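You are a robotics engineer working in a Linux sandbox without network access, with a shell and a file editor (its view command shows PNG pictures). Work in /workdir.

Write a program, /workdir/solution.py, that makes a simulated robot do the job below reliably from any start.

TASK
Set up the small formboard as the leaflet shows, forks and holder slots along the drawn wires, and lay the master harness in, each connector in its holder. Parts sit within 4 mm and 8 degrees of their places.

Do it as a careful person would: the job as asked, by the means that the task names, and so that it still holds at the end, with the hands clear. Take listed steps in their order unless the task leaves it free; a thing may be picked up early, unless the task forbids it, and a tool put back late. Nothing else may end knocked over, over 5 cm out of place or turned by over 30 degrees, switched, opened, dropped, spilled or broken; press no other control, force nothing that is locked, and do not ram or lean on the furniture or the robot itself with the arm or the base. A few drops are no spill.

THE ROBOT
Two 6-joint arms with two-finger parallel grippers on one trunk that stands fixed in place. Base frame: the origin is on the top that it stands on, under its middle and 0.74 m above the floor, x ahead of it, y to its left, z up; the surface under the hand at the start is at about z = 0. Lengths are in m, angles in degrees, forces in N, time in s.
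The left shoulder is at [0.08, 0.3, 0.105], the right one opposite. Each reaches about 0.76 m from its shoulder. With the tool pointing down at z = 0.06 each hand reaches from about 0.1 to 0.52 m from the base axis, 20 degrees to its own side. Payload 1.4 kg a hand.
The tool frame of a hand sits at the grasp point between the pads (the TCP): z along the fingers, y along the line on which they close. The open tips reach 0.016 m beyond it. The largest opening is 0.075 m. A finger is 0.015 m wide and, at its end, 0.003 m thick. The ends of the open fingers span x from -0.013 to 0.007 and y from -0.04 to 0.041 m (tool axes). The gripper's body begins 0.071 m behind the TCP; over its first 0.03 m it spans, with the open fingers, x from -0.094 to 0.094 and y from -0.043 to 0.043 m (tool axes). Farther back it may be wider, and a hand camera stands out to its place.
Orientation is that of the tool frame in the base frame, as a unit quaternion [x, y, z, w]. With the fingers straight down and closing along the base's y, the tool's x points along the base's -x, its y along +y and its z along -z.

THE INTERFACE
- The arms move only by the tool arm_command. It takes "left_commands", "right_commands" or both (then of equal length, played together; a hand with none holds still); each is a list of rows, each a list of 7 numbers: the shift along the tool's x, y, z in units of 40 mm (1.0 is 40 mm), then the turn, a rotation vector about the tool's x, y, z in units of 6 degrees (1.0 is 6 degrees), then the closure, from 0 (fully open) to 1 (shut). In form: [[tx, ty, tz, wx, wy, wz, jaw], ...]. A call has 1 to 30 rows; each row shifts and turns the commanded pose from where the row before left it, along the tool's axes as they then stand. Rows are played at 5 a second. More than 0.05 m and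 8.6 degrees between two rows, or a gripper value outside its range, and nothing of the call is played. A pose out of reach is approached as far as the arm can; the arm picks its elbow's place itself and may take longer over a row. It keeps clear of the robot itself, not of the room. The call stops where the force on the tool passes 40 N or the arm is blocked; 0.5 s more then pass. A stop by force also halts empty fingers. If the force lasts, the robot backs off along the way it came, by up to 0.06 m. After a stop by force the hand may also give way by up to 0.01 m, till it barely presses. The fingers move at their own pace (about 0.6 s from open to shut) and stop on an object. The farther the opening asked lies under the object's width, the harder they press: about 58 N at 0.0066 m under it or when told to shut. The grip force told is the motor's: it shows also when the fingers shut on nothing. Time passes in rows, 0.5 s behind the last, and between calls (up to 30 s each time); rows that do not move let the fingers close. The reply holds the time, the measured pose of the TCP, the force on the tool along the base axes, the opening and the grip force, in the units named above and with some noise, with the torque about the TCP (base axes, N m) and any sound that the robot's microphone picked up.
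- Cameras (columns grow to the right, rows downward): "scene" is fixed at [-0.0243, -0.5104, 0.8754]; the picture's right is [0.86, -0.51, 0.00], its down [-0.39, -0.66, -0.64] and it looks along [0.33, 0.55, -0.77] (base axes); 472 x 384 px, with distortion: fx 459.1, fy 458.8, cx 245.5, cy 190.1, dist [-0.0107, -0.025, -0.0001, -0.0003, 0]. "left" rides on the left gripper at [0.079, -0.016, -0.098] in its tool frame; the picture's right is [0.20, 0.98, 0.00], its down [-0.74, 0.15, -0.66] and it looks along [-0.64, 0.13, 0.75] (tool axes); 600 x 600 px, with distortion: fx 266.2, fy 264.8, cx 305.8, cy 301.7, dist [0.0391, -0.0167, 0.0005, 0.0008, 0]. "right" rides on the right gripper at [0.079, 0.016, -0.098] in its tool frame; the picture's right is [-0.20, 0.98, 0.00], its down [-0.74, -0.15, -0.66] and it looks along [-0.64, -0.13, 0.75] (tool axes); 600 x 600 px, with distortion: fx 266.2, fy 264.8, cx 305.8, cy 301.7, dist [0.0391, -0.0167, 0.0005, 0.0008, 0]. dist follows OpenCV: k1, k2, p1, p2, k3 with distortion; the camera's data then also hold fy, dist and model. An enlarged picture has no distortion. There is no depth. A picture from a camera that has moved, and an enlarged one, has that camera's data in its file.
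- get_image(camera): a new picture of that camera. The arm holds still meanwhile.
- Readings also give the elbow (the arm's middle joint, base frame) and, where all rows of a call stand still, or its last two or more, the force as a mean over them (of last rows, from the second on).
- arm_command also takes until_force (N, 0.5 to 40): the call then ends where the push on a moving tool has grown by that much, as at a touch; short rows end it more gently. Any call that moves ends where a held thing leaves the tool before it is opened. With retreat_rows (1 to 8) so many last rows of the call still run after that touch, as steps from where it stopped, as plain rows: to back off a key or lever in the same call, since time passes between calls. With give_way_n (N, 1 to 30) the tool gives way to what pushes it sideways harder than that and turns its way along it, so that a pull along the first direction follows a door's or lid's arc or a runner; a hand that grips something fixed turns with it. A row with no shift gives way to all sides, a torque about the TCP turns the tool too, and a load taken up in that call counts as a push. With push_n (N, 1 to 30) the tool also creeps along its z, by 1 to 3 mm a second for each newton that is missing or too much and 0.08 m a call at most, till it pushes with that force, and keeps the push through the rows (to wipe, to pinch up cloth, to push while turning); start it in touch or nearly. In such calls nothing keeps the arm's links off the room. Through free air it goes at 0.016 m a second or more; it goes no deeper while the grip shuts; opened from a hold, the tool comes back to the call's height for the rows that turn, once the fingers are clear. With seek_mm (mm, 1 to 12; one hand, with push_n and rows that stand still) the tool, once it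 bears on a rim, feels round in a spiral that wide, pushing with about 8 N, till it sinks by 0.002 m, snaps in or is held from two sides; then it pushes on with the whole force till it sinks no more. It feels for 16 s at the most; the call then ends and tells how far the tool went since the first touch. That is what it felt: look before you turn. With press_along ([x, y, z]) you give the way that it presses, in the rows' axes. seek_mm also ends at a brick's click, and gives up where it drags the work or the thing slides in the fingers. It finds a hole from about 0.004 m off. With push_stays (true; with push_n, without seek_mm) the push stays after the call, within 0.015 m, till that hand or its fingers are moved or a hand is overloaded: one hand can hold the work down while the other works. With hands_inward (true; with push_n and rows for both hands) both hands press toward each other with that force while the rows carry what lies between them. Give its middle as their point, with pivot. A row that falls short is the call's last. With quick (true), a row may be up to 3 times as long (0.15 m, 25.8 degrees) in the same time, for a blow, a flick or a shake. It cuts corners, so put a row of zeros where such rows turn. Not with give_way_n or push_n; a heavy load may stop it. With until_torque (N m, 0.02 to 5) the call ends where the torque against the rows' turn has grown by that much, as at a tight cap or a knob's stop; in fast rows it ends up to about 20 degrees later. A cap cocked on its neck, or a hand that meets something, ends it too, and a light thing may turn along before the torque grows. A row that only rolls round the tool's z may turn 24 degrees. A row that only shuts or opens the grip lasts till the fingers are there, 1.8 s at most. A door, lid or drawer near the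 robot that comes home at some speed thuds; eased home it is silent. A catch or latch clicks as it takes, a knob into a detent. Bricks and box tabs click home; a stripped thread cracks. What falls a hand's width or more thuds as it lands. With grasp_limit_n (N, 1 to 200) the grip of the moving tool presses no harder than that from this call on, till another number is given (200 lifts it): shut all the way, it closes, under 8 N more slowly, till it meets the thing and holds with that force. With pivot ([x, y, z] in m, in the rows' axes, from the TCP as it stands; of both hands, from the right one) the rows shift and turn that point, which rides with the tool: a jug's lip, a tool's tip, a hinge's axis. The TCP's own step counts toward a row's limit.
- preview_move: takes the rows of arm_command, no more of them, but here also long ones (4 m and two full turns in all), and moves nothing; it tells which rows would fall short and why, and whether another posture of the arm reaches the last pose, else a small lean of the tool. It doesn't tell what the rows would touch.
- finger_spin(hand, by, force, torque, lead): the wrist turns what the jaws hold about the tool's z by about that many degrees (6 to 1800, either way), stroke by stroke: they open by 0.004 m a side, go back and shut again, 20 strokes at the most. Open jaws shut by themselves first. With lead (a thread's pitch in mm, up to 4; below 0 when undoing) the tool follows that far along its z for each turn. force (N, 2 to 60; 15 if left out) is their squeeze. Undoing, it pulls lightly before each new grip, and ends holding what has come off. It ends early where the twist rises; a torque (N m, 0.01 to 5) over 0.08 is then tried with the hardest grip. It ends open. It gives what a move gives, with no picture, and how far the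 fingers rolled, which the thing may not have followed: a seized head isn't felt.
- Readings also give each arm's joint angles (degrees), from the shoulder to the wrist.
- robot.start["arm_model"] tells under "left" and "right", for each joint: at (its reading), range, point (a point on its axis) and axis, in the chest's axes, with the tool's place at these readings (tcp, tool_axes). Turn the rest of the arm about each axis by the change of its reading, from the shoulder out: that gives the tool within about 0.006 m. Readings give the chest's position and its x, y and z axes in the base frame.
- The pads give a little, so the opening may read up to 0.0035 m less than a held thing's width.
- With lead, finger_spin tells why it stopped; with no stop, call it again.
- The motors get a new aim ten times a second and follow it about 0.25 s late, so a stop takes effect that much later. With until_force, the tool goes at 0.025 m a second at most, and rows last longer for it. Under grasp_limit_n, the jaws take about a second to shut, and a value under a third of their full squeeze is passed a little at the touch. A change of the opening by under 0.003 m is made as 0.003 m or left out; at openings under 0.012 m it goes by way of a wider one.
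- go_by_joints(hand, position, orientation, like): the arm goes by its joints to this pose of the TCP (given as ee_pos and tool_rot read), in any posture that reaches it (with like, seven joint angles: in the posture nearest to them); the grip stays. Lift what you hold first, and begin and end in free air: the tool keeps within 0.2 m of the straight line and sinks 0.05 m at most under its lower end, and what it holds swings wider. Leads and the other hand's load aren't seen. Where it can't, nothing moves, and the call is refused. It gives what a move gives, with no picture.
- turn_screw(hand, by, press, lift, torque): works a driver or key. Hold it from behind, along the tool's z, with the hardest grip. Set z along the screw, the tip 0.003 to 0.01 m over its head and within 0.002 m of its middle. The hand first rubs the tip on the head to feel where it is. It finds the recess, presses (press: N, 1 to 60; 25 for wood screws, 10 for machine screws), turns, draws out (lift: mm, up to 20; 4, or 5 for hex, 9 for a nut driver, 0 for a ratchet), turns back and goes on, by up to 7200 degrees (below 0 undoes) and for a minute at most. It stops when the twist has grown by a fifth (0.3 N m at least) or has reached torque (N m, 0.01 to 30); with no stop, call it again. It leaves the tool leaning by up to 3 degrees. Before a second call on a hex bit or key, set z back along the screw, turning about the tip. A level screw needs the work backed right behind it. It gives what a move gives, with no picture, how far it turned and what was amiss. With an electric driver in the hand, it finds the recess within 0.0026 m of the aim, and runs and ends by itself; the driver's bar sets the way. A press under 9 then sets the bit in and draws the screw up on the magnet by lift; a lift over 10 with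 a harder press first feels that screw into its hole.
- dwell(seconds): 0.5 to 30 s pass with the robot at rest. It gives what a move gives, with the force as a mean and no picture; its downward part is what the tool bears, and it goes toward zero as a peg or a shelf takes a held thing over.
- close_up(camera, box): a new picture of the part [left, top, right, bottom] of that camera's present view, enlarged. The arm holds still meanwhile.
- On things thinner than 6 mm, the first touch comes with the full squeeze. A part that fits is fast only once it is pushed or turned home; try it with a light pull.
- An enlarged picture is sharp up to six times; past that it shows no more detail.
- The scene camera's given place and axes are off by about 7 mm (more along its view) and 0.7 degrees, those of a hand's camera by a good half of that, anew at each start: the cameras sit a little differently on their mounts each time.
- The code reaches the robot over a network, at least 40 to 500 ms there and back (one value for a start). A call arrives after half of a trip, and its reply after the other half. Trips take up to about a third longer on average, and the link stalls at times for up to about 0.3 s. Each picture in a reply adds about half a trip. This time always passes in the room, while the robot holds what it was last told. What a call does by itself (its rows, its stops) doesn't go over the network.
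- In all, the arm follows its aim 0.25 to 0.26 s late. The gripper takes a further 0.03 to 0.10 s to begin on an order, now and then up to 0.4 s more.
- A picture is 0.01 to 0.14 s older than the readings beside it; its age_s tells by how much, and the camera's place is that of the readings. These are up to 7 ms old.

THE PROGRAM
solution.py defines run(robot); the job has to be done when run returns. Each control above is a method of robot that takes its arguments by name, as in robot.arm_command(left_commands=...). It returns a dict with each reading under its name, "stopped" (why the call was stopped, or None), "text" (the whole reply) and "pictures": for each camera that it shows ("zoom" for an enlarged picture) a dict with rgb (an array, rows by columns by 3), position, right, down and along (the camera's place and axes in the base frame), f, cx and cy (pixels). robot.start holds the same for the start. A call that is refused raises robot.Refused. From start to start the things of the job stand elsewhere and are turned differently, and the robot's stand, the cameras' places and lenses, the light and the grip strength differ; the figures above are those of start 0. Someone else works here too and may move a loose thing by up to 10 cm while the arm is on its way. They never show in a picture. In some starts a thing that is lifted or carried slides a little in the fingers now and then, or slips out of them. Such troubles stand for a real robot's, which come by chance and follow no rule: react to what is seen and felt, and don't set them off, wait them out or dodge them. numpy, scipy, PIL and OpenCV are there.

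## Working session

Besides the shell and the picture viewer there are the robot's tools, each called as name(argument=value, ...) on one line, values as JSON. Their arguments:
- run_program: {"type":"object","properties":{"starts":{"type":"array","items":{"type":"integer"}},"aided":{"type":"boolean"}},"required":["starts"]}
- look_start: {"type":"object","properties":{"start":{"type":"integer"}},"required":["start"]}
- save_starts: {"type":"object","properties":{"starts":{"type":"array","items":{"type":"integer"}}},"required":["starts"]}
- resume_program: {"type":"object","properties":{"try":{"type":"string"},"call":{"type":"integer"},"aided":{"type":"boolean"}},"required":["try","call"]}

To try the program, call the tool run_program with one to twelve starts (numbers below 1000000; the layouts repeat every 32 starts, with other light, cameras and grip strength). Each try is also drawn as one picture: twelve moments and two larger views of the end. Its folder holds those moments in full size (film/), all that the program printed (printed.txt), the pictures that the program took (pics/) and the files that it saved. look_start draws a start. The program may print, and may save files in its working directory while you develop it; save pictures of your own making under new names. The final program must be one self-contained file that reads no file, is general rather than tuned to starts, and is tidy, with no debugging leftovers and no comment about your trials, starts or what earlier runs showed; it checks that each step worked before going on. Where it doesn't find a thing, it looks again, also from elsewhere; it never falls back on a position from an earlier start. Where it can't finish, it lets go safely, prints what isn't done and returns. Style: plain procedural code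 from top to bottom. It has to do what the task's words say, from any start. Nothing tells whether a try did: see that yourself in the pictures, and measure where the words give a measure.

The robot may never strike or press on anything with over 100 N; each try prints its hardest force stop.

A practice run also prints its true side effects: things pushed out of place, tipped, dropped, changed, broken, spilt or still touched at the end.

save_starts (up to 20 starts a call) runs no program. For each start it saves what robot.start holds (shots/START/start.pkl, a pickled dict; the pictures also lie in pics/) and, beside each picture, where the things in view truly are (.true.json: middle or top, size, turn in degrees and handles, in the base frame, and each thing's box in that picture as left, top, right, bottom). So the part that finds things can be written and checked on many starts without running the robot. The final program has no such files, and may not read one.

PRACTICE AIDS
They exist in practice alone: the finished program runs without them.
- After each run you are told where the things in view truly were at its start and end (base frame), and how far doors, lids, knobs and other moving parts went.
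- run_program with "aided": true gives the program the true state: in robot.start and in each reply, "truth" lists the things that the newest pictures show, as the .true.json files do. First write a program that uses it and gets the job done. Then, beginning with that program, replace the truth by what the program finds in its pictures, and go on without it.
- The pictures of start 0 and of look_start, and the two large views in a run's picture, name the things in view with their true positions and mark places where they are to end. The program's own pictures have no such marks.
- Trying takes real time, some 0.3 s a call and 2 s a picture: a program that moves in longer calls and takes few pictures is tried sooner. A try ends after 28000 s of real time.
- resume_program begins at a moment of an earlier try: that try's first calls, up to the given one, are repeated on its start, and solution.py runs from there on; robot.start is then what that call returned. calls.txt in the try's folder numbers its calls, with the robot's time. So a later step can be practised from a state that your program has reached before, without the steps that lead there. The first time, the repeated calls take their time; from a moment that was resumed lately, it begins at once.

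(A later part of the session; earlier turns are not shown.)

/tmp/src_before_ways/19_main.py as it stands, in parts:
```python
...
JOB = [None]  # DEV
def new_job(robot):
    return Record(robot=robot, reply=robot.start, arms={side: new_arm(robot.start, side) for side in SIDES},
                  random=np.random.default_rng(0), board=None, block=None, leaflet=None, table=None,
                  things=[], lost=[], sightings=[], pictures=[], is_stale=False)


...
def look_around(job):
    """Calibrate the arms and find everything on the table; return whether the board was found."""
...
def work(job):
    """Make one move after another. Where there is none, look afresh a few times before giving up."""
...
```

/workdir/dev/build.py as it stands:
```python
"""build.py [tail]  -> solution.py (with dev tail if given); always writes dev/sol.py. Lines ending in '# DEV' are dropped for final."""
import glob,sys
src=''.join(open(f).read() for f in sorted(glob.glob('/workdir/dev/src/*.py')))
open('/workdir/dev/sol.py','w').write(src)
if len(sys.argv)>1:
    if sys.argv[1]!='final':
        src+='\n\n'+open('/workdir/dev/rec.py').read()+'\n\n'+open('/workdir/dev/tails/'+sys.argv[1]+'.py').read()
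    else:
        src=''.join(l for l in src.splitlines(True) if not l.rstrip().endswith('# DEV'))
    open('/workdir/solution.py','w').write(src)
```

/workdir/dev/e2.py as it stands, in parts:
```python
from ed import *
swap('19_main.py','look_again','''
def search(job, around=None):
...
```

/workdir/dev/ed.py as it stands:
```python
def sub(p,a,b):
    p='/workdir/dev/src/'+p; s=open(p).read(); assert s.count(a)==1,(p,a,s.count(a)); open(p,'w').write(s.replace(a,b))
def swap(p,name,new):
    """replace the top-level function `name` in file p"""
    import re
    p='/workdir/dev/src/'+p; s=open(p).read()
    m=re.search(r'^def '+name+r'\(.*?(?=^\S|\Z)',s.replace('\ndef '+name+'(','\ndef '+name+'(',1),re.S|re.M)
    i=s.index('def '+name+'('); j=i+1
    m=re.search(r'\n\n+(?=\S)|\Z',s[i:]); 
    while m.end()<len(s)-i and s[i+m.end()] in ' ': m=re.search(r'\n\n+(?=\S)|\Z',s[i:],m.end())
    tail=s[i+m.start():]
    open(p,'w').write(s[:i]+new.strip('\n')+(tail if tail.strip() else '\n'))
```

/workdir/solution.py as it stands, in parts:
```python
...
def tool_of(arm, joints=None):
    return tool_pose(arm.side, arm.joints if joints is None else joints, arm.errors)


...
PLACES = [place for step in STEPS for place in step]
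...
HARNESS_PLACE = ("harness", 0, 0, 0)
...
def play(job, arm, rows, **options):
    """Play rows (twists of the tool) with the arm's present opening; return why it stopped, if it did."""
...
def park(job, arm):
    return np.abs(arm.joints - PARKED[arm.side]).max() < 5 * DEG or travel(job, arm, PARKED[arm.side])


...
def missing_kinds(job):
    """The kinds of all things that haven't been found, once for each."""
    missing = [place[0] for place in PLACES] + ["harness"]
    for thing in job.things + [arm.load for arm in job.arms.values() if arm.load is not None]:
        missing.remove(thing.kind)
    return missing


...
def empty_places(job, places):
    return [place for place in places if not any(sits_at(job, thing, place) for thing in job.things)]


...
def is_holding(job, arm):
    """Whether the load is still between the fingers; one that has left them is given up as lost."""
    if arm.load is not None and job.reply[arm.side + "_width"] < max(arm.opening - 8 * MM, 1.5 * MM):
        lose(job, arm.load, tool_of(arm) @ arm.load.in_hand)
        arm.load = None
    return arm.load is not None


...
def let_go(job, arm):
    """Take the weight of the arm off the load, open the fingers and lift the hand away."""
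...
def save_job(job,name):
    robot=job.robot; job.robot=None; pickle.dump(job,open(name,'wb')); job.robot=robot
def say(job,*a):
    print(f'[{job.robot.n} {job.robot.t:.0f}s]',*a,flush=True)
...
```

```bash
cd /workdir/dev && cat src/09_survey.py src/10_inspect.py
```

```text
# ---------------------------------------------------------------- surveying the table

TABLE_X, TABLE_Y = (-0.04, 0.70), (-0.56, 0.82)
MAP_STEP = 4 * MM
MAP_X, MAP_Y = np.arange(*TABLE_X, MAP_STEP), np.arange(*TABLE_Y, MAP_STEP)


def map_points(height):
    return np.dstack(np.broadcast_arrays(MAP_X[:, None], MAP_Y, height))


def screens(job, picture):
    """The boxes that hide the table in a picture: the robot as it stood, and the leaflet once found."""
    boxes = ROBOT_BOXES + ([] if job.leaflet is None else leaflet_boxes(job))
    for side, arm in job.arms.items():
        boxes = boxes + base_boxes(arm) + arm_boxes(arm, picture.postures[side])[:3 if arm is picture.arm else 5]
    return boxes


def seen_pixels(job, picture, points, obstacles=()):
    """The pixels of points, and which of them the picture shows from near enough and steeply enough."""
    camera = camera_of(picture)
    local = carry(inverse(camera), points)
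    pixels = project(picture, local)
    depth = depth_map(picture, screens(job, picture) + list(obstacles)) * ~gripper_mask(picture, 4 * MM)
    shown = (0.02 < local[..., 2]) & (local[..., 2] < sample(depth, pixels))
    return pixels, shown & (length(local) < 0.55) & (camera[2, 3] - points[..., 2] > 0.45 * length(local))


def survey(job, arm, around=None):
    """Take pictures till the arm's half of the table, or its part around a point, has been seen from three sides."""
    def worth(ways):
        """How much a look along these ways adds to what has been seen of each spot."""
        news = np.min([np.ones(ways.shape[:-1])] + [np.where(shown, length(unit(ways) - way) / 0.35, 1)
                                                    for way, shown in looks], 0)
        return news * ramp(length(ways), 0.47, -0.16) * ramp(unit(ways)[..., 2], 0.55, 0.2)

    def count_in(picture):
        ways, shown = camera_of(picture)[:3, 3] - spots, seen_pixels(job, picture, spots, plate_boxes(job))[1]
        need[:] = np.maximum(need - shown * worth(ways), 0)
        looks.append((unit(ways), shown))

    spots = map_points(0.027)[4::8, 4::8].reshape(-1, 3)
    if around is None:
        spots = spots[(spots[:, 1] > 0) == (arm.side == "left")]
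    else:
        spots = spots[length((spots - around)[:, :2]) < 0.17]
    need, looks = np.where((spots[:, 1] > 0.33) & (around is None), 1.5, 3.0), []
    for picture in job.pictures:
        count_in(picture)
    use_arm(job, arm)
    aims = spots[job.random.permutation(len(spots))[:60]]
    postures = np.vstack([arm.joints] + [viewpoints(job, arm, aim, (0.22, 0.36), 150)[0] for aim in aims])
    postures = postures[job.random.permutation(len(postures))[:500]]
    cameras = tool_of(arm, postures) @ mount_of(arm)
    local, eyes = carry(inverse(cameras), spots), cameras[:, None, :3, 3]
    in_view = (np.abs(local[..., 0]) < local[..., 2]) & (np.abs(local[..., 1] / local[..., 2] + 0.6) < 0.45)
    in_view &= ~sight_blocked(eyes, spots, ROBOT_BOXES + base_boxes(arm) + leaflet_boxes(job) * (job.leaflet is not None))
    for _ in range(14):
        gains = (in_view * np.minimum(worth(eyes - spots), need)).sum(1)
        if gains.max() < 12:
            break
        index = go_to_best(job, arm, postures, -gains / (3 + joint_travel(arm, postures)))
        if index is not None:
            job.pictures.append(take_picture(job, arm))
            count_in(job.pictures[-1])
            need[in_view[index] & ~looks[-1][1]] /= 2


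def table_map(job, height):
    """Seen from above: 1 where the pictures show bare table, -1 where they show white or grey."""
    total, count = 0, 0.5
    for picture in job.pictures:
        pixels, shown = seen_pixels(job, picture, map_points(height))
        signal = colour_signal(picture, "table") - colour_signal(picture, "pale")
        total, count = total + shown * sample(signal, pixels), count + shown
    return (total / count).astype(np.float32)


def map_values(chart, poses, points):
    spots = (carry(poses, np.array(points) * MM)[..., :2] - [MAP_X[0], MAP_Y[0]]) / MAP_STEP
    return np.concatenate([sample(chart, part[..., ::-1]) for part in np.array_split(spots, len(spots) // 20000 + 1)])


def best_pictures(job, shape, pose):
    """The wide pictures that show most of a shape."""
    points = carry(pose, shape.points[::len(shape.points) // 100 + 1])[None]
    return sorted(job.pictures, key=lambda picture: -seen_pixels(job, picture, points)[1].sum())[:14]


def fit_outline(job, shape, pose, freedom, inside):
    """Refine a pose on the wide pictures; None unless they show the shape."""
    views = [edge_view(picture, colour_signal(picture, inside), gripper_mask(picture, 3 * MM),
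                       screens(job, picture) + plate_boxes(job)) for picture in best_pictures(job, shape, pose)]
    fit = fit_shape(views, shape, pose, freedom, (8, 5, 3, 2), noise=spread(MM, 0.1 * DEG))
    return fit.pose if fit.match > 0.35 and fit.count > 200 else None


def find_block(job):
    """Look for the grey fixture block; the job can be done without it, if less easily."""
    chart = table_map(job, BLOCK_TOP * MM)
    on_board = np.abs(carry(inverse(job.board), map_points(0.0))[..., :2]) < np.multiply(BOARD_HALF, MM) + 0.005
    chart[on_board.all(-1)] = 1
    x, y, angle = grid(np.arange(0.15, 0.56, 0.006), np.arange(-0.5, 0.6, 0.006), np.arange(-90, 90, 5) * DEG)
    poses = shift(x, y, BLOCK_TOP * MM) @ turn(Z, angle)
    poses = poses[map_values(chart, poses, [(u, v, 0) for u in (-110, 110) for v in (-60, 60)]).max(1) < 0]
    if len(poses) == 0:
        return
    rim = np.array([(u, v, 0) for u in np.linspace(-1, 1, 9) for v in np.linspace(-1, 1, 9) if max(abs(u), abs(v)) == 1])
    inside, outside = (map_values(chart, poses, rim * (np.add((*BLOCK_HALF, 0), gap))).mean(1) for gap in (-6, 9))
    freedom = spread([6 * MM, 6 * MM, 1e-5], [1e-5, 1e-5, 2 * DEG])
    job.block = fit_outline(job, BLOCK, poses[np.argmax(outside - inside)], freedom, "pale")


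def calibrate_on_block(job):
    """Widen the calibration by what the pictures show of the block."""
    for picture in job.pictures if job.block is not None else []:
        fit = fit_shape([plate_view(picture, screens(job, picture))], BLOCK, job.block, spread(3 * MM, DEG), (4, 3, 2))
        if fit.match > 0.75 and fit.count > 150:
            add_sighting(job, picture, "block", fit)
    calibrate(job)


def find_leaflet(job):
    """Find the foot of the leaflet, which stands behind the board."""
    chart = table_map(job, 0.003)
    x, y, angle = grid(np.arange(0.15, 0.3, 0.004), np.arange(-0.2, 0.2, 0.005), np.arange(-16, 17, 2) * DEG)
    poses = laid_flat(job.board, 0.0) @ shift(y, x) @ turn(Z, angle)
    half = LEAFLET_WIDTH / 2
    along = np.linspace(8 - half, half - 8, 16)
    inside = map_values(chart, poses, [(u, 8, 0) for u in along]).mean(1)
    outside = map_values(chart, poses, [(u, -6, 0) for u in along]).mean(1)
    beside = map_values(chart, poses, [(u, 8, 0) for u in (-half - 12, half + 12)]).mean(1)
    lean = turn(X, LEAFLET_SLOPE)
    freedom = twist_map(inverse(lean)) @ spread([8 * MM, 6 * MM, 1e-5], [1e-5, 1e-5, 2 * DEG]) @ twist_map(inverse(lean)).T
    face = fit_outline(job, LEAFLET, poses[np.argmax(outside + beside / 3 - inside)] @ lean, freedom, "table")
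    job.leaflet = None if face is None else laid_flat(face, 0.0)


def on_plate(points, pose, half, margin=0.0):
    if pose is None:
        return np.zeros(np.shape(points)[:-1], bool)
    return np.all(np.abs(carry(inverse(pose), points)[..., :2]) < np.multiply(half, MM) + margin, -1)


def find_table(job):
    """Mark on the map how far the table reaches."""
    bare = cv2.morphologyEx((table_map(job, 0.0) > 0.5).astype(np.uint8), cv2.MORPH_OPEN, np.ones((5, 5), np.uint8))
    job.table = np.zeros(bare.shape, np.uint8)
    if bare.any():
        cv2.fillConvexPoly(job.table, cv2.convexHull(cv2.findNonZero(bare)), 1)


def colour_votes(job, kinds, heights):
    """For each kind, height and spot of the map: the share of the pictures that show its colour there."""
    points = np.array([map_points(height) for height in heights], np.float32)
    hits, counts = np.zeros((2, len(kinds)) + points.shape[:-1], np.float32)
    for picture in job.pictures:
        pixels, shown = seen_pixels(job, picture, points, plate_boxes(job))
        to_camera = inverse(camera_of(picture))
        for index, kind in enumerate(kinds):
            known = outline(picture, to_camera @ job.board, mark_pieces(kind), 2)
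            if kind in ("white", "harness"):
                known |= grown(depth_map(picture, screens(job, picture)) < 9, 3)
            for thing in job.things:
                if thing.kind in (kind, "harness") or (thing.kind, kind) == ("yellow", "post"):
                    known |= outline(picture, to_camera @ thing.pose, KINDS[thing.kind].shape.pieces, 3)
            counted = shown * sample(np.float32(~known), pixels)
            hits[index] += counted * sample(colour_signal(picture, kind), pixels)
            counts[index] += counted
    return points, hits / (counts + 0.8) * job.table


def colour_spots(job, kinds):
    """For each kind, the points at which the pictures agree on its colour, the surest first."""
    points, votes = colour_votes(job, kinds, np.array([7, 20, 31, 42, 56]) * MM)
    spots = {}
    for kind, layers in zip(kinds, votes):
        blur = 1.6 if kind in HOLDERS else 0.7
        layers, spots[kind] = np.array([cv2.GaussianBlur(layer, (0, 0), blur) for layer in layers]), []
        while layers.max() > 0.25 and len(spots[kind]) < 14:
            near = length(points - points[np.unravel_index(layers.argmax(), layers.shape)]) < 0.027
            weights = np.maximum(layers[near] - 0.6 * layers.max(), 0)
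            spots[kind].append(Record(point=weights @ points[near] / weights.sum(), votes=layers.max()))
            layers[length((points - spots[kind][-1].point)[..., :2]) < 0.025] = 0
            layers[near] = 0
    return spots


def harness_guess(job):
    """The pose of the harness that best covers the black in the pictures, however it may be tilted."""
    heights, points = np.arange(9, 82, 6) * MM, KINDS["harness"].balls[:, :3]
    layers = np.array([cv2.GaussianBlur(layer, (0, 0), 0.8) - cv2.GaussianBlur(layer, (0, 0), 5)
                       for layer in colour_votes(job, ["harness"], heights)[1][0]])
    chart, rated = layers.max(0), []
    for turned in turn(Z, np.arange(0, 360, 2) * DEG):
        stencil = np.zeros((101, 101), np.float32)
        np.add.at(stencil, tuple(np.round(carry(turned, points)[:, :2].T / MAP_STEP).astype(int) + 50), 1)
        _, score, _, (column, row) = cv2.minMaxLoc(cv2.filter2D(chart, -1, stencil, borderType=cv2.BORDER_CONSTANT))
        rated.append((score, shift(MAP_X[row], MAP_Y[column]) @ turned))
    z, roll, pitch = grid(np.arange(9, 76, 3) * MM, np.arange(-24, 25, 4) * DEG, np.arange(-14, 15, 2) * DEG)
    poses = np.concatenate([flat @ shift(z=z) @ turn(X, roll) @ turn(Y, pitch)
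                            for _, flat in sorted(rated, key=lambda pair: -pair[0])[:6]])
    cells = (carry(poses, points) - [MAP_X[0], MAP_Y[0], heights[0]]) / [MAP_STEP, MAP_STEP, heights[1] - heights[0]]
    return poses[map_coordinates(layers, np.moveaxis(cells[..., [2, 0, 1]] + [0.01, 0, 0], -1, 0), order=1).sum(1).argmax()]


# ---------------------------------------------------------------- looking at a part

SEATED, HARNESS_SEATED = 3.5 * MM, 6 * MM


def look_closely(job, arm, point, earlier, obstacles, size=0.09):
    """An enlarged picture of a point from a clear line of sight that differs from the earlier ones."""
    postures, ways = viewpoints(job, arm, point, (0.14, 0.36))
    ring = point + 0.012 * np.array([(1, 0, 0), (-1, 0, 0), (0, 1, 0), (0, -1, 0), (0, 0, 0.5)])
    hidden = sight_blocked((point + ways)[:, None], ring, obstacles).mean(1)
    costs = 6 * hidden + 8 * length(ways) + 3 * np.abs(unit(ways)[:, 2] - 0.85) + 0.35 * joint_travel(arm, postures)
    for picture in earlier:
        costs += 5 * np.maximum(0.8 - length(unit(ways) - unit(camera_of(picture)[:3, 3] - point)), 0)
    return None if go_to_best(job, arm, postures, costs) is None else take_picture(job, arm, point, size)


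def part_view(job, picture, kind, point, others=()):
    """A picture made ready for fitting a part near a point, with a coarse chart of where its colour is."""
    signal, to_camera = colour_signal(picture, kind), inverse(camera_of(picture))
    alike = outline(picture, to_camera @ job.board, mark_pieces(kind), 2)
    for thing in others:
        if thing.kind == kind:
            alike |= outline(picture, to_camera @ thing.pose, KINDS[kind].shape.body, 2)
    if kind == "white":
        alike |= depth_map(picture, leaflet_boxes(job)) < 9
    obstacles = screens(job, picture) + plate_boxes(job) + thing_boxes(others)
    fingers = finger_boxes(tool_of(picture.arm, picture.joints), picture.opening)
    view = edge_view(picture, signal, False, obstacles + fingers, alike, 0.02 if kind == "white" else 0.07)
    depth, dark = carry_point(to_camera, point)[2], (balanced(picture).max(2) < 40) & (signal < 0.5)
    hidden = alike | dark | gripper_mask(picture, 2 * MM, False) | (depth_map(picture, obstacles) < depth - 0.012)
    view.shrink = depth / picture.f / (1.2 * MM)
    view.chart = cv2.resize(np.where(hidden, 0, 2 * signal - 1).astype(np.float32), None,
                            fx=view.shrink, fy=view.shrink, interpolation=cv2.INTER_AREA)
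    return view


def mark_pieces(kind):
    """The marks on the board that could be taken for a part of this kind."""
    if kind == "harness":
        return [tube_piece(*tube) * [1, 1, 0] for tube in TUBES]
    alike = ("post", "yellow") if kind in ("post", "yellow") else (kind,)
    halves = {"fork": (9, 14), "post": (11, 11)}
    return [carry(shift(x * MM, y * MM) @ turn(Z, angle * DEG), loft((0, -u, u, -v, v)))
            for name, x, y, angle in PLACES if name in alike for u, v in [halves.get(name, (22, 20))]]


def chart_overlap(view, kind, poses, slack):
    """For each pose, the most colour that its silhouette covers when slid a little, and the pixel of its middle."""
    to_camera = inverse(view.camera) @ poses
    middles = project(view, carry_point(to_camera, KINDS[kind].middle))
    anchor = np.round((middles[0] + 0.5) * view.shrink - 0.5)
    pieces = [((project(view, carry(to_camera, piece)) + 0.5) * view.shrink - 0.5 - anchor + 32) * 8
              for piece in KINDS[kind].blob]
    patch = cv2.warpAffine(view.chart, np.column_stack([np.eye(2), 32 + slack - anchor]), (65 + 2 * slack,) * 2)
    scores, slides = [], []
    for index in range(len(poses)):
        mask = np.zeros((65, 65), np.float32)
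        for piece in pieces:
            cv2.fillConvexPoly(mask, cv2.convexHull(piece[index].round().astype(np.int32)), 1, shift=3)
        _, score, _, slide = cv2.minMaxLoc(cv2.matchTemplate(patch, mask, cv2.TM_CCORR))
        scores.append(score)
        slides.append(slide)
    return np.array(scores), middles + (np.array(slides) - slack) / view.shrink


def part_guesses(views, kind, point, count):
    """Poses of a part near a point whose silhouettes best cover its colour in all views."""
    turns, middle = KINDS[kind].turns, KINDS[kind].middle
    poses = shift(*point) @ turns @ shift(*-middle)
    normal, pull, scores, lines = np.tile(0.02 * np.eye(3), (len(poses), 1, 1)), 0.02 * point, 0, []
    for view in views:
        score, pixels = chart_overlap(view, kind, poses, 14)
        ways = unit(pixel_rays(view, pixels) @ view.camera[:3, :3].T)
        across = np.eye(3) - ways[:, :, None] * ways[:, None]
        normal, pull, scores = normal + across, pull + across @ view.camera[:3, 3], scores + score
        lines.append((across, view.camera[:3, 3]))
    middles = np.linalg.solve(normal, pull[..., None])[..., 0]
    for across, eye in lines:
        scores = scores - 12 * length(np.einsum("nij,nj->ni", across, middles - eye)) / MM
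    poses = shift(*middles.T) @ turns @ shift(*-middle)
    upright = turns[:, 2, 2] > 0.99
    chosen = []
    for index in np.argsort(-scores - 0.06 * upright * scores.max()):
        if len(chosen) < count and all(pose_gap(poses[index], poses[other])[1] > 24 * DEG for other in chosen):
            chosen.append(index)
    spins = {1: (0, 180), 2: (0,), 4: (0, 30, 60)}[KINDS[kind].symmetry]
    return [poses[index] @ turn(Z, spin * DEG) for index in chosen for spin in spins]


def fit_part(views, kind, guess, covariance, reaches):
    """Fit a part and rate the fit: by the edges that it explains and by the colour that it covers."""
    fit = fit_shape(views, KINDS[kind].shape, guess, covariance, reaches, noise=spread(0.7 * MM, 0.15 * DEG))
    fit.cover = sum(chart_overlap(sight.view, kind, sight.pose[None], 1)[0][0] for sight in fit.sights)
    fit.score = fit.cover + 2 * fit.count * fit.match
    return fit


def find_part(views, kind, point):
    """The best fit of a part near a point, however it may stand or lie."""
    guesses = part_guesses(views, kind, point, 3 if kind == "post" else 10)
    fits = [fit_part(views, kind, guess, spread(4 * MM, 15 * DEG), (20, 14, 9, 6)) for guess in guesses]
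    fits = sorted(fits, key=lambda fit: -fit.score)[:4]
    guesses = [fit.pose for fit in fits] + [fits[0].pose @ turn(Z, spin * DEG) for spin in (90, 180, 270) if kind in HOLDERS]
    fits = [fit_part(views, kind, guess, spread(4 * MM, 15 * DEG), (14, 9, 6, 4, 3, 2)) for guess in guesses]
    return max(fits, key=lambda fit: fit.score)


def middle_of(thing):
    return carry_point(thing.pose, KINDS[thing.kind].middle)


def holes(job):
    """The holes in which a part may wait: each as its plate and its pose on that plate."""
    return ([("block", shift(x * MM, y * MM)) for x, y in BLOCK_HOLES if job.block is not None]
            + [("board", shift(x * MM, y * MM)) for x, y in SPARE_HOLES])


def at_rest(job, kind, pose):
    """A measured pose, set right by what is known of resting: upright in a hole, or touching the table."""
    tilt = np.arccos(np.clip(pose[2, 2], -1, 1))
    for plate, hole in holes(job) + [("board", shift(x * MM, y * MM)) for _, x, y, _ in PLACES]:
        seat = getattr(job, plate) @ hole
        if tilt < 5 * DEG and length(seat[:3, 3] - pose[:3, 3]) < 4 * MM:
            return seat @ turn(Z, np.round(heading(inverse(seat) @ pose) / (90 * DEG)) * 90 * DEG)
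    if tilt < 4 * DEG and pose[2, 3] < (PEG_LENGTH + 6) * MM:
        return laid_flat(pose, PEG_LENGTH * MM)
    lowest = carry(pose, np.vstack(KINDS[kind].shape.pieces))[:, 2].min()
    return shift(z=-lowest) @ pose if lowest < 3 * MM else pose


def is_convincing(fit, kind):
    return fit.match > 0.5 and fit.cover > len(fit.sights) * {"fork": 170, "post": 110}.get(kind, 300)


def nearest_arms(job, point):
    return sorted(job.arms.values(), key=lambda arm: length(point - ARM_BASE[arm.side][:3, 3]))


def inspect(job, kind, point, arms=None):
    """Look at a point from several sides; return the part of this kind that is there, or None."""
    pictures, fit = [], None
    for arm in arms or nearest_arms(job, point):
        use_arm(job, arm)
        for _ in range(3):
            picture = look_closely(job, arm, point, pictures, plate_boxes(job) + thing_boxes(job.things))
            if picture is None:
                break
            pictures.append(picture)
            views = [part_view(job, picture, kind, point, job.things) for picture in pictures]
            if all((view.chart > 0).sum() < 40 for view in views):
                return None
            if len(views) > 1:
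                fit = find_part(views, kind, point)
                if is_convincing(fit, kind) and fit.match > 0.6:
                    break
        if fit is not None:
            break
    if fit is None or not is_convincing(fit, kind):
        return None
    thing = Record(kind=kind, pose=at_rest(job, kind, fit.pose), moves=0)
    if all(length(middle_of(thing) - middle_of(other)) > 0.011 for other in job.things if other.kind != "harness"):
        job.things.append(thing)
        return thing
    return None


def harness_view(job, picture, others):
    """A picture made ready for fitting the harness: its tubes are black, and its connectors have edges."""
    drawn = outline(picture, inverse(camera_of(picture)) @ job.board, mark_pieces("harness"), 1)
    obstacles = screens(job, picture) + plate_boxes(job) + thing_boxes(others)
    return edge_view(picture, colour_signal(picture, "harness"), gripper_mask(picture, 2 * MM, False), obstacles, drawn)


def farthest_off(kind, pose, seat):
    """How far any bit of a thing at this pose is from where it would be in its seat."""
    balls = KINDS[kind].balls[:, :3]
    return length(carry(pose, balls) - carry(seat, balls)).max()


def fit_harness(job, guess):
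    shape = KINDS["harness"].shape
    views = [harness_view(job, picture, job.things) for picture in best_pictures(job, shape, guess)]
    fit = fit_shape(views, shape, guess, spread(4 * MM, 2 * DEG), (8, 6, 4, 3, 2), noise=spread(MM, 0.1 * DEG))
    return Record(pose=fit.pose, match=fit.match if fit.count > 150 else 0.0)


def find_harness(job):
    """Find the harness in the wide pictures: on the table, in its place, or lying across something."""
    seat = job.board @ shift(z=HARNESS_ON_BOARD)
    fits = [fit_harness(job, guess) for guess in [harness_guess(job)] + [seat] * (not empty_places(job, PLACES))]
    fit = max(fits, key=lambda fit: fit.match)
    note(job, "harness", [round(float(f.match), 2) for f in fits], mmdeg(fit.pose), round(farthest_off("harness", fit.pose, seat) / MM, 1))  # DEV
    if fit.match > 0.3:
        rests = [(seat, HARNESS_SEATED), (laid_flat(fit.pose, HARNESS_ON_TABLE), SEATED)]
        pose = next((rest for rest, slack in rests if farthest_off("harness", fit.pose, rest) < slack), fit.pose)
        job.things.append(Record(kind="harness", pose=pose, moves=0))


def missing_kinds(job):
    """The kinds of all things that haven't been found, once for each."""
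    missing = [place[0] for place in PLACES] + ["harness"]
    for thing in job.things + [arm.load for arm in job.arms.values() if arm.load is not None]:
        missing.remove(thing.kind)
    return missing


def find_missing(job):
    """Inspect the spots at which the wide pictures show the colour of something that is missing."""
    if "harness" in missing_kinds(job):
        find_harness(job)
    for group in (HOLDERS + ["fork"], ["post"]):
        kinds = [kind for kind in group if kind in missing_kinds(job)]
        spots = colour_spots(job, kinds) if kinds else {}
        for _ in range(4):
            missing = missing_kinds(job)
            batch = [(kind, spots[kind].pop(0).point) for kind in kinds for _ in range(missing.count(kind)) if spots[kind]]
            for kind, point in sorted(batch, key=lambda spot: np.arctan2(spot[1][1], spot[1][0] + 0.2)):
                if all(length(point - middle_of(thing)) > 0.015 for thing in job.things):
                    inspect(job, kind, point)
```

```bash
cd /workdir/dev && python3 - <<'E'
from ed import *
swap('19_main.py','run','''
def clear_hands(job):
    """Lower what a hand still holds till it touches down, let go of it, and park both arms."""
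    for arm in job.arms.values():
        if is_holding(job, arm):
            play(job, arm, [np.append(-0.01 * tool_of(arm)[2, :3], np.zeros(3))] * 30, until_force=10.0)
            let_go(job, arm)
    for arm in job.arms.values():
        park(job, arm)


def run(robot):
    job = new_job(robot)
    JOB[0] = job  # DEV
    try:
        if look_around(job):
            say(job, "missing", missing_kinds(job), time.process_time())  # DEV
            save_job(job, "job.pkl")  # DEV
            work(job)
        else:
            print("The board wasn't found.")
    except robot.Refused as refusal:
        print("The robot refused a call:", refusal)
    clear_hands(job)
    undone = [place[0] for place in empty_places(job, PLACES + [HARNESS_PLACE])]
    print("Not in place: " + ", ".join(undone) if undone else "The formboard is set up and the harness is laid in.")
''')
E
python3 build.py t2 && python3 -c "
import ast;ast.parse(open('/workdir/solution.py').read())"
```

```text
(no output)
```

run_program(starts=[7,16,17,25,26,27,28,29], aided=true)

```text
start 7: the program ran to its end; ended at 1715 s after 890 calls; force stops 0; side effects: none; picture: runs/017_start7/film.png
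truly, at the start (base frame, m): routing fork middle [0.312, -0.068, 0.027], turned 163.0 degrees; routing fork middle [0.18, -0.16, 0.027], turned 174.0 degrees; routing fork middle [0.099, -0.17, 0.027], turned 131.0 degrees; routing fork middle [0.414, -0.068, 0.027], turned 165.0 degrees; routing fork middle [0.158, -0.279, 0.027], turned -86.0 degrees; routing fork middle [0.483, -0.067, 0.027], turned 12.0 degrees; routing fork middle [0.152, -0.071, 0.027], turned 45.0 degrees; corner post middle [0.096, -0.065, 0.027], turned 149.0 degrees; corner post middle [0.526, -0.31, 0.027], turned -24.0 degrees; connector holder middle [0.111, 0.004, 0.02], turned 33.0 degrees; connector holder middle [0.653, -0.182, 0.02], turned 92.0 degrees; connector holder middle [0.347, -0.306, 0.02], turned -151.0 degrees; connector holder middle [0.481, -0.326, 0.02], turned -104.0 degrees; connector holder middle [0.537, -0.105, 0.02], turned -129.0 degrees; master harness middle [0.352, 0.566, 0.009], turned 112.0 degrees; fixture block middle [0.35, -0.185, 0.011], turned -90.0 degrees
truly, at the end (base frame, m): routing fork middle [0.33, 0.12, 0.039], turned 90.0 degrees; routing fork middle [0.33, 0.038, 0.039], turned -90.0 degrees; routing fork middle [0.4, 0.042, 0.039], turned 90.0 degrees; routing fork middle [0.368, 0.22, 0.039], turned 180.0 degrees; routing fork middle [0.26, 0.205, 0.039], turned -90.0 degrees; routing fork middle [0.33, 0.265, 0.039], turned 91.0 degrees; routing fork middle [0.33, 0.185, 0.039], turned 90.0 degrees; corner post middle [0.274, 0.164, 0.039], turned 1.0 degrees; corner post middle [0.386, 0.076, 0.039], turned 0.0 degrees; connector holder middle [0.33, 0.31, 0.032], turned 90.0 degrees; connector holder middle [0.33, -0.01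, 0.032], turned -90.0 degrees; connector holder middle [0.41, 0.22, 0.032], turned 0.0 degrees; connector holder middle [0.26, 0.255, 0.032], turned 90.0 degrees; connector holder middle [0.4, -0.005, 0.032], turned -90.0 degrees; master harness middle [0.335, 0.15, 0.045], turned -90.0 degrees; fixture block middle [0.35, -0.185, 0.011], turned -90.0 degrees
[157 412s] missing [] 105.860961721
The formboard is set up and the harness is laid in.
[890 1715s] end cpu 325 {'LOST': 5, 'SETBACK': 1, 'SEARCH': 3, 'STUCK': 0, 'UNSEEN': 0, 'slid': 4, 'seek_mm': 0, 'SHIFTED': 0}

start 16: the program ran to its end; ended at 1557 s after 801 calls; force stops 0; side effects: none; picture: runs/017_start16/film.png
truly, at the start (base frame, m): routing fork middle [0.576, -0.08, 0.027], turned 123.0 degrees; routing fork middle [0.169, -0.148, 0.027], turned 33.0 degrees; routing fork middle [0.088, -0.149, 0.007], turned 111.0 degrees; routing fork middle [0.497, 0.137, 0.027], turned -116.0 degrees; routing fork middle [0.121, -0.245, 0.027], turned -35.0 degrees; routing fork middle [0.37, -0.319, 0.027], turned -173.0 degrees; corner post middle [0.318, -0.308, 0.027], turned 24.0 degrees; corner post middle [0.164, -0.303, 0.027], turned -1.0 degrees; connector holder middle [0.532, -0.024, 0.02], turned 132.0 degrees; connector holder middle [0.286, -0.081, 0.017], turned -88.0 degrees; connector holder middle [0.651, -0.113, 0.02], turned -161.0 degrees; connector holder middle [0.166, 0.018, 0.02], turned 21.0 degrees; connector holder middle [0.095, -0.041, 0.02], turned 132.0 degrees; master harness middle [0.352, 0.548, 0.009], turned -66.0 degrees; fixture block middle [0.35, -0.185, 0.011], turned -90.0 degrees; leaflet middle [0.635, 0.238, 0.133], turned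 -90.0 degrees
truly, at the end (base frame, m): routing fork middle [0.33, 0.12, 0.039], turned 90.0 degrees; routing fork middle [0.33, 0.185, 0.039], turned 90.0 degrees; routing fork middle [0.26, 0.205, 0.039], turned -90.0 degrees; routing fork middle [0.33, 0.265, 0.039], turned -90.0 degrees; routing fork middle [0.4, 0.042, 0.039], turned -90.0 degrees; routing fork middle [0.33, 0.038, 0.039], turned -90.0 degrees; routing fork middle [0.368, 0.22, 0.039], turned 0.0 degrees; corner post middle [0.386, 0.076, 0.039], turned 0.0 degrees; corner post middle [0.274, 0.164, 0.039], turned -180.0 degrees; connector holder middle [0.33, 0.31, 0.032], turned 90.0 degrees; connector holder middle [0.33, -0.01, 0.032], turned -90.0 degrees; connector holder middle [0.41, 0.22, 0.032], turned 0.0 degrees; connector holder middle [0.26, 0.255, 0.032], turned 90.0 degrees; connector holder middle [0.4, -0.005, 0.032], turned -90.0 degrees; master harness middle [0.337, 0.15, 0.045], turned -90.0 degrees; fixture block middle [0.35, -0.185, 0.011], turned -90.0 degrees
[170 455s] missing [] 108.507188329
The formboard is set up and the harness is laid in.
[801 1557s] end cpu 252 {'LOST': 2, 'SETBACK': 0, 'SEARCH': 1, 'STUCK': 0, 'UNSEEN': 0, 'slid': 1, 'seek_mm': 0, 'SHIFTED': 0}

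start 17: the program ran to its end; ended at 3357 s after 1203 calls; force stops 1, the hardest at 40 N; side effects: none; picture: runs/017_start17/film.png
truly, at the start (base frame, m): routing fork middle [0.114, -0.097, 0.027], turned 44.0 degrees; routing fork middle [0.384, -0.245, 0.027], turned 75.0 degrees; routing fork middle [0.468, 0.058, 0.027], turned -78.0 degrees; routing fork middle [0.188, 0.165, 0.027], turned 143.0 degrees; routing fork middle [0.653, -0.073, 0.027], turned 154.0 degrees; routing fork middle [0.234, -0.254, 0.027], turned 79.0 degrees; corner post middle [0.319, -0.281, 0.027], turned -113.0 degrees; corner post middle [0.25, -0.326, 0.027], turned -160.0 degrees; connector holder middle [0.13, -0.245, 0.02], turned -79.0 degrees; connector holder middle [0.117, 0.029, 0.02], turned -39.0 degrees; connector holder middle [0.271, -0.03, 0.017], turned -90.0 degrees; connector holder middle [0.448, -0.03, 0.017], turned 91.0 degrees; connector holder middle [0.578, -0.137, 0.02], turned -62.0 degrees; master harness middle [0.278, 0.576, 0.009], turned -13.0 degrees; fixture block middle [0.35, -0.135, 0.011], turned -90.0 degrees; leaflet middle [0.623, 0.178, 0.133], turned -84.0 degrees
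truly, at the end (base frame, m): routing fork middle [0.368, 0.27, 0.039], turned 0.0 degrees; routing fork middle [0.653, -0.073, 0.027], turned 153.0 degrees; corner post middle [0.319, -0.281, 0.027], turned -113.0 degrees; corner post middle [0.25, -0.326, 0.027], turned -160.0 degrees; connector holder middle [0.13, -0.245, 0.02], turned -79.0 degrees; connector holder middle [0.271, -0.03, 0.017], turned -90.0 degrees; connector holder middle [0.447, -0.03, 0.017], turned 91.0 degrees; master harness middle [0.278, 0.576, 0.009], turned -13.0 degrees; fixture block middle [0.35, -0.135, 0.011], turned -90.0 degrees
[158 446s] missing [] 109.229622437
Not in place: fork, post, post, green, red, white, orange, yellow, harness
[1203 3357s] end cpu 881 {'LOST': 41, 'SETBACK': 60, 'SEARCH': 22, 'STUCK': 3, 'UNSEEN': 1, 'slid': 0, 'seek_mm': 0, 'SHIFTED': 0}

start 25: the program ran to its end; ended at 4113 s after 1719 calls; force stops 1, the hardest at 46 N; side effects: none; picture: runs/017_start25/film.png
truly, at the start (base frame, m): routing fork middle [0.129, -0.044, 0.027], turned 45.0 degrees; routing fork middle [0.23, -0.278, 0.027], turned -140.0 degrees; routing fork middle [0.328, -0.3, 0.027], turned 142.0 degrees; routing fork middle [0.537, -0.015, 0.027], turned -4.0 degrees; routing fork middle [0.102, -0.089, 0.027], turned 173.0 degrees; routing fork middle [0.52, -0.205, 0.027], turned 92.0 degrees; corner post middle [0.562, -0.062, 0.027], turned 61.0 degrees; corner post middle [0.275, -0.264, 0.027], turned 9.0 degrees; connector holder middle [0.478, 0.221, 0.02], turned -47.0 degrees; connector holder middle [0.242, -0.024, 0.02], turned 169.0 degrees; connector holder middle [0.465, -0.269, 0.02], turned -30.0 degrees; connector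 holder middle [0.482, 0.104, 0.02], turned -111.0 degrees; master harness middle [0.305, 0.585, 0.009], turned 163.0 degrees; fixture block middle [0.35, -0.135, 0.011], turned -90.0 degrees; leaflet middle [0.624, 0.291, 0.133], turned -89.0 degrees
truly, at the end (base frame, m): routing fork middle [0.33, 0.235, 0.039], turned -90.0 degrees; routing fork middle [0.26, 0.255, 0.039], turned -89.0 degrees; routing fork middle [0.33, 0.17, 0.039], turned -90.0 degrees; routing fork middle [0.33, 0.088, 0.039], turned -90.0 degrees; routing fork middle [0.4, 0.092, 0.039], turned -90.0 degrees; routing fork middle [0.33, 0.315, 0.039], turned -90.0 degrees; routing fork middle [0.368, 0.27, 0.039], turned 180.0 degrees; corner post middle [0.386, 0.126, 0.039], turned 91.0 degrees; corner post middle [0.274, 0.214, 0.039], turned 0.0 degrees; connector holder middle [0.478, 0.221, 0.02], turned -47.0 degrees; connector holder middle [0.41, 0.27, 0.032], turned 0.0 degrees; connector holder middle [0.26, 0.305, 0.032], turned 91.0 degrees; connector holder middle [0.4, 0.045, 0.032], turned -90.0 degrees; master harness middle [0.305, 0.585, 0.009], turned 163.0 degrees; fixture block middle [0.35, -0.135, 0.011], turned -90.0 degrees; leaflet middle [0.624, 0.291, 0.133], turned -89.0 degrees
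[360 932s] missing ['white'] 244.613773339
Not in place: white, harness
[1719 4112s] end cpu 990 {'LOST': 2, 'SETBACK': 0, 'SEARCH': 13, 'STUCK': 4, 'UNSEEN': 0, 'slid': 3, 'seek_mm': 0, 'SHIFTED': 0}

start 26: the program ran to its end; ended at 1637 s after 751 calls; force stops 0; side effects: none; picture: runs/017_start26/film.png
truly, at the start (base frame, m): routing fork middle [0.19, 0.067, 0.027], turned -32.0 degrees; routing fork middle [0.549, -0.293, 0.027], turned -133.0 degrees; routing fork middle [0.548, -0.117, 0.027], turned 42.0 degrees; routing fork middle [0.48, -0.056, 0.007], turned 81.0 degrees; routing fork middle [0.489, 0.036, 0.027], turned 64.0 degrees; routing fork middle [0.505, -0.165, 0.027], turned -156.0 degrees; routing fork middle [0.536, -0.215, 0.027], turned -53.0 degrees; corner post middle [0.135, -0.174, 0.027], turned -89.0 degrees; corner post middle [0.157, -0.221, 0.027], turned -99.0 degrees; connector holder middle [0.09, -0.044, 0.02], turned -8.0 degrees; connector holder middle [0.493, -0.021, 0.017], turned 9.0 degrees; connector holder middle [0.292, -0.346, 0.02], turned 157.0 degrees; connector holder middle [0.411, -0.08, 0.017], turned -89.0 degrees; connector holder middle [0.388, -0.299, 0.017], turned -62.0 degrees; master harness middle [0.418, 0.55, 0.009], turned 13.0 degrees; fixture block middle [0.35, -0.185, 0.011], turned -90.0 degrees
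truly, at the end (base frame, m): routing fork middle [0.33, 0.265, 0.039], turned -90.0 degrees; routing fork middle [0.33, 0.12, 0.039], turned -90.0 degrees; routing fork middle [0.4, 0.042, 0.039], turned 90.0 degrees; routing fork middle [0.368, 0.22, 0.039], turned 0.0 degrees; routing fork middle [0.26, 0.205, 0.039], turned 90.0 degrees; routing fork middle [0.33, 0.038, 0.039], turned -90.0 degrees; routing fork middle [0.33, 0.185, 0.039], turned 90.0 degrees; corner post middle [0.274, 0.164, 0.039], turned -90.0 degrees; corner post middle [0.386, 0.076, 0.039], turned 1.0 degrees; connector holder middle [0.33, 0.31, 0.032], turned 90.0 degrees; connector holder middle [0.33, -0.01, 0.032], turned -90.0 degrees; connector holder middle [0.41, 0.22, 0.032], turned 0.0 degrees; connector holder middle [0.26, 0.255, 0.032], turned 90.0 degrees; connector holder middle [0.4, -0.005, 0.032], turned -90.0 degrees; master harness middle [0.337, 0.15, 0.045], turned -90.0 degrees; fixture block middle [0.35, -0.185, 0.011], turned -90.0 degrees
[167 473s] missing [] 105.897722333
The formboard is set up and the harness is laid in.
[751 1637s] end cpu 241 {'LOST': 2, 'SETBACK': 0, 'SEARCH': 1, 'STUCK': 0, 'UNSEEN': 0, 'slid': 2, 'seek_mm': 0, 'SHIFTED': 0}

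start 27: the program ran to its end; ended at 1319 s after 691 calls; force stops 0; side effects: none; picture: runs/017_start27/film.png
truly, at the start (base frame, m): routing fork middle [0.243, -0.033, 0.027], turned -14.0 degrees; routing fork middle [0.575, -0.244, 0.027], turned 9.0 degrees; routing fork middle [0.067, 0.126, 0.027], turned 121.0 degrees; routing fork middle [0.105, -0.016, 0.027], turned 51.0 degrees; routing fork middle [0.123, -0.164, 0.012], turned 143.0 degrees; routing fork middle [0.17, 0.018, 0.027], turned -173.0 degrees; routing fork middle [0.499, 0.09, 0.027], turned -150.0 degrees; corner post middle [0.35, -0.135, 0.034], turned -90.0 degrees; corner post middle [0.502, -0.019, 0.027], turned -89.0 degrees; connector holder middle [0.506, 0.141, 0.02], turned -88.0 degrees; connector holder middle [0.584, -0.083, 0.02], turned -58.0 degrees; connector holder middle [0.417, -0.281, 0.02], turned 71.0 degrees; connector holder middle [0.252, -0.278, 0.02], turned -133.0 degrees; connector holder middle [0.462, -0.135, 0.027], turned -90.0 degrees; master harness middle [0.344, 0.62, 0.009], turned -59.0 degrees; fixture block middle [0.35, -0.135, 0.011], turned -90.0 degrees
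truly, at the end (base frame, m): routing fork middle [0.33, 0.088, 0.039], turned -90.0 degrees; routing fork middle [0.4, 0.092, 0.039], turned 90.0 degrees; routing fork middle [0.33, 0.17, 0.039], turned 90.0 degrees; routing fork middle [0.33, 0.315, 0.039], turned -90.0 degrees; routing fork middle [0.26, 0.255, 0.039], turned 88.0 degrees; routing fork middle [0.33, 0.235, 0.039], turned 90.0 degrees; routing fork middle [0.368, 0.27, 0.039], turned 179.0 degrees; corner post middle [0.386, 0.126, 0.039], turned -90.0 degrees; corner post middle [0.274, 0.214, 0.039], turned 0.0 degrees; connector holder middle [0.33, 0.36, 0.032], turned 90.0 degrees; connector holder middle [0.33, 0.04, 0.032], turned -90.0 degrees; connector holder middle [0.41, 0.27, 0.032], turned 0.0 degrees; connector holder middle [0.26, 0.305, 0.032], turned 90.0 degrees; connector holder middle [0.4, 0.045, 0.032], turned -90.0 degrees; master harness middle [0.338, 0.2, 0.045], turned -90.0 degrees; fixture block middle [0.35, -0.135, 0.011], turned -90.0 degrees
[156 413s] missing [] 104.509484511
The formboard is set up and the harness is laid in.
[691 1319s] end cpu 235 {'LOST': 1, 'SETBACK': 0, 'SEARCH': 1, 'STUCK': 0, 'UNSEEN': 0, 'slid': 0, 'seek_mm': 0, 'SHIFTED': 0}

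start 28: the program ran to its end; ended at 1905 s after 775 calls; force stops 0; side effects: none; picture: runs/017_start28/film.png
truly, at the start (base frame, m): routing fork middle [0.158, 0.218, 0.027], turned -37.0 degrees; routing fork middle [0.182, -0.258, 0.027], turned 153.0 degrees; routing fork middle [0.277, -0.326, 0.027], turned -78.0 degrees; routing fork middle [0.083, -0.056, 0.027], turned -168.0 degrees; routing fork middle [0.12, -0.133, 0.027], turned 109.0 degrees; routing fork middle [0.218, -0.267, 0.027], turned -7.0 degrees; routing fork middle [0.64, -0.01, 0.027], turned 86.0 degrees; corner post middle [0.416, -0.253, 0.027], turned 85.0 degrees; corner post middle [0.338, -0.305, 0.027], turned 41.0 degrees; connector holder middle [0.279, -0.256, 0.017], turned -6.0 degrees; connector holder middle [0.088, 0.106, 0.02], turned 17.0 degrees; connector holder middle [0.652, -0.096, 0.02], turned -12.0 degrees; connector holder middle [0.325, -0.031, 0.017], turned -94.0 degrees; connector holder middle [0.584, -0.087, 0.02], turned 146.0 degrees; master harness middle [0.303, 0.611, 0.009], turned 47.0 degrees; fixture block middle [0.35, -0.135, 0.011], turned -90.0 degrees
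truly, at the end (base frame, m): routing fork middle [0.26, 0.255, 0.039], turned 89.0 degrees; routing fork middle [0.4, 0.092, 0.039], turned -90.0 degrees; routing fork middle [0.33, 0.088, 0.039], turned 90.0 degrees; routing fork middle [0.33, 0.17, 0.039], turned 90.0 degrees; routing fork middle [0.33, 0.235, 0.039], turned -90.0 degrees; routing fork middle [0.64, -0.01, 0.027], turned 86.0 degrees; corner post middle [0.416, -0.253, 0.027], turned 85.0 degrees; corner post middle [0.338, -0.305, 0.027], turned 41.0 degrees; connector holder middle [0.279, -0.256, 0.017], turned -6.0 degrees; connector holder middle [0.088, 0.106, 0.02], turned 17.0 degrees; connector holder middle [0.239, -0.078, 0.027], turned 0.0 degrees; connector holder middle [0.325, -0.031, 0.017], turned -94.0 degrees; connector holder middle [0.238, -0.136, 0.027], turned 179.0 degrees; master harness middle [0.303, 0.611, 0.009], turned 47.0 degrees; fixture block middle [0.35, -0.135, 0.011], turned -90.0 degrees; leaflet middle [0.619, 0.256, 0.133], turned -88.0 degrees
[153 426s] missing [] 103.509812717
Not in place: fork, post, post, green, red, white, orange, yellow, harness
[775 1905s] end cpu 393 {'LOST': 0, 'SETBACK': 0, 'SEARCH': 4, 'STUCK': 4, 'UNSEEN': 0, 'slid': 0, 'seek_mm': 0, 'SHIFTED': 0}

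start 29: the program ran to its end; ended at 1720 s after 762 calls; force stops 1, the hardest at 43 N; side effects: none; picture: runs/017_start29/film.png
truly, at the start (base frame, m): routing fork middle [0.166, -0.162, 0.012], turned 83.0 degrees; routing fork middle [0.533, -0.215, 0.027], turned 144.0 degrees; routing fork middle [0.238, -0.193, 0.034], turned -90.0 degrees; routing fork middle [0.161, -0.007, 0.027], turned 122.0 degrees; routing fork middle [0.375, -0.262, 0.012], turned -4.0 degrees; routing fork middle [0.614, -0.032, 0.027], turned 14.0 degrees; corner post middle [0.181, -0.274, 0.027], turned 106.0 degrees; corner post middle [0.524, -0.118, 0.027], turned -4.0 degrees; connector holder middle [0.608, -0.093, 0.02], turned 77.0 degrees; connector holder middle [0.294, -0.311, 0.02], turned 88.0 degrees; connector holder middle [0.083, 0.039, 0.02], turned 139.0 degrees; connector holder middle [0.494, -0.008, 0.02], turned -60.0 degrees; connector holder middle [0.348, -0.319, 0.02], turned -9.0 degrees; master harness middle [0.339, 0.597, 0.009], turned 117.0 degrees; fixture block middle [0.35, -0.135, 0.011], turned -90.0 degrees; leaflet middle [0.636, 0.227, 0.133], turned -92.0 degrees
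truly, at the end (base frame, m): routing fork middle [0.4, 0.092, 0.039], turned -90.0 degrees; routing fork middle [0.33, 0.17, 0.039], turned -90.0 degrees; routing fork middle [0.33, 0.088, 0.039], turned -90.0 degrees; routing fork middle [0.33, 0.315, 0.039], turned -90.0 degrees; routing fork middle [0.368, 0.27, 0.039], turned -180.0 degrees; routing fork middle [0.26, 0.255, 0.039], turned 90.0 degrees; routing fork middle [0.33, 0.235, 0.039], turned -90.0 degrees; corner post middle [0.274, 0.214, 0.039], turned 90.0 degrees; corner post middle [0.386, 0.126, 0.039], turned 0.0 degrees; connector holder middle [0.33, 0.36, 0.032], turned 90.0 degrees; connector holder middle [0.33, 0.04, 0.032], turned -90.0 degrees; connector holder middle [0.41, 0.27, 0.032], turned 0.0 degrees; connector holder middle [0.26, 0.305, 0.032], turned 90.0 degrees; connector holder middle [0.4, 0.045, 0.032], turned -90.0 degrees; master harness middle [0.336, 0.198, 0.045], turned -90.0 degrees; fixture block middle [0.349, -0.135, 0.011], turned -90.0 degrees
[159 464s] missing [] 102.807781058
The formboard is set up and the harness is laid in.
[762 1720s] end cpu 249 {'LOST': 1, 'SETBACK': 0, 'SEARCH': 1, 'STUCK': 0, 'UNSEEN': 0, 'slid': 2, 'seek_mm': 2, 'SHIFTED': 0}
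```

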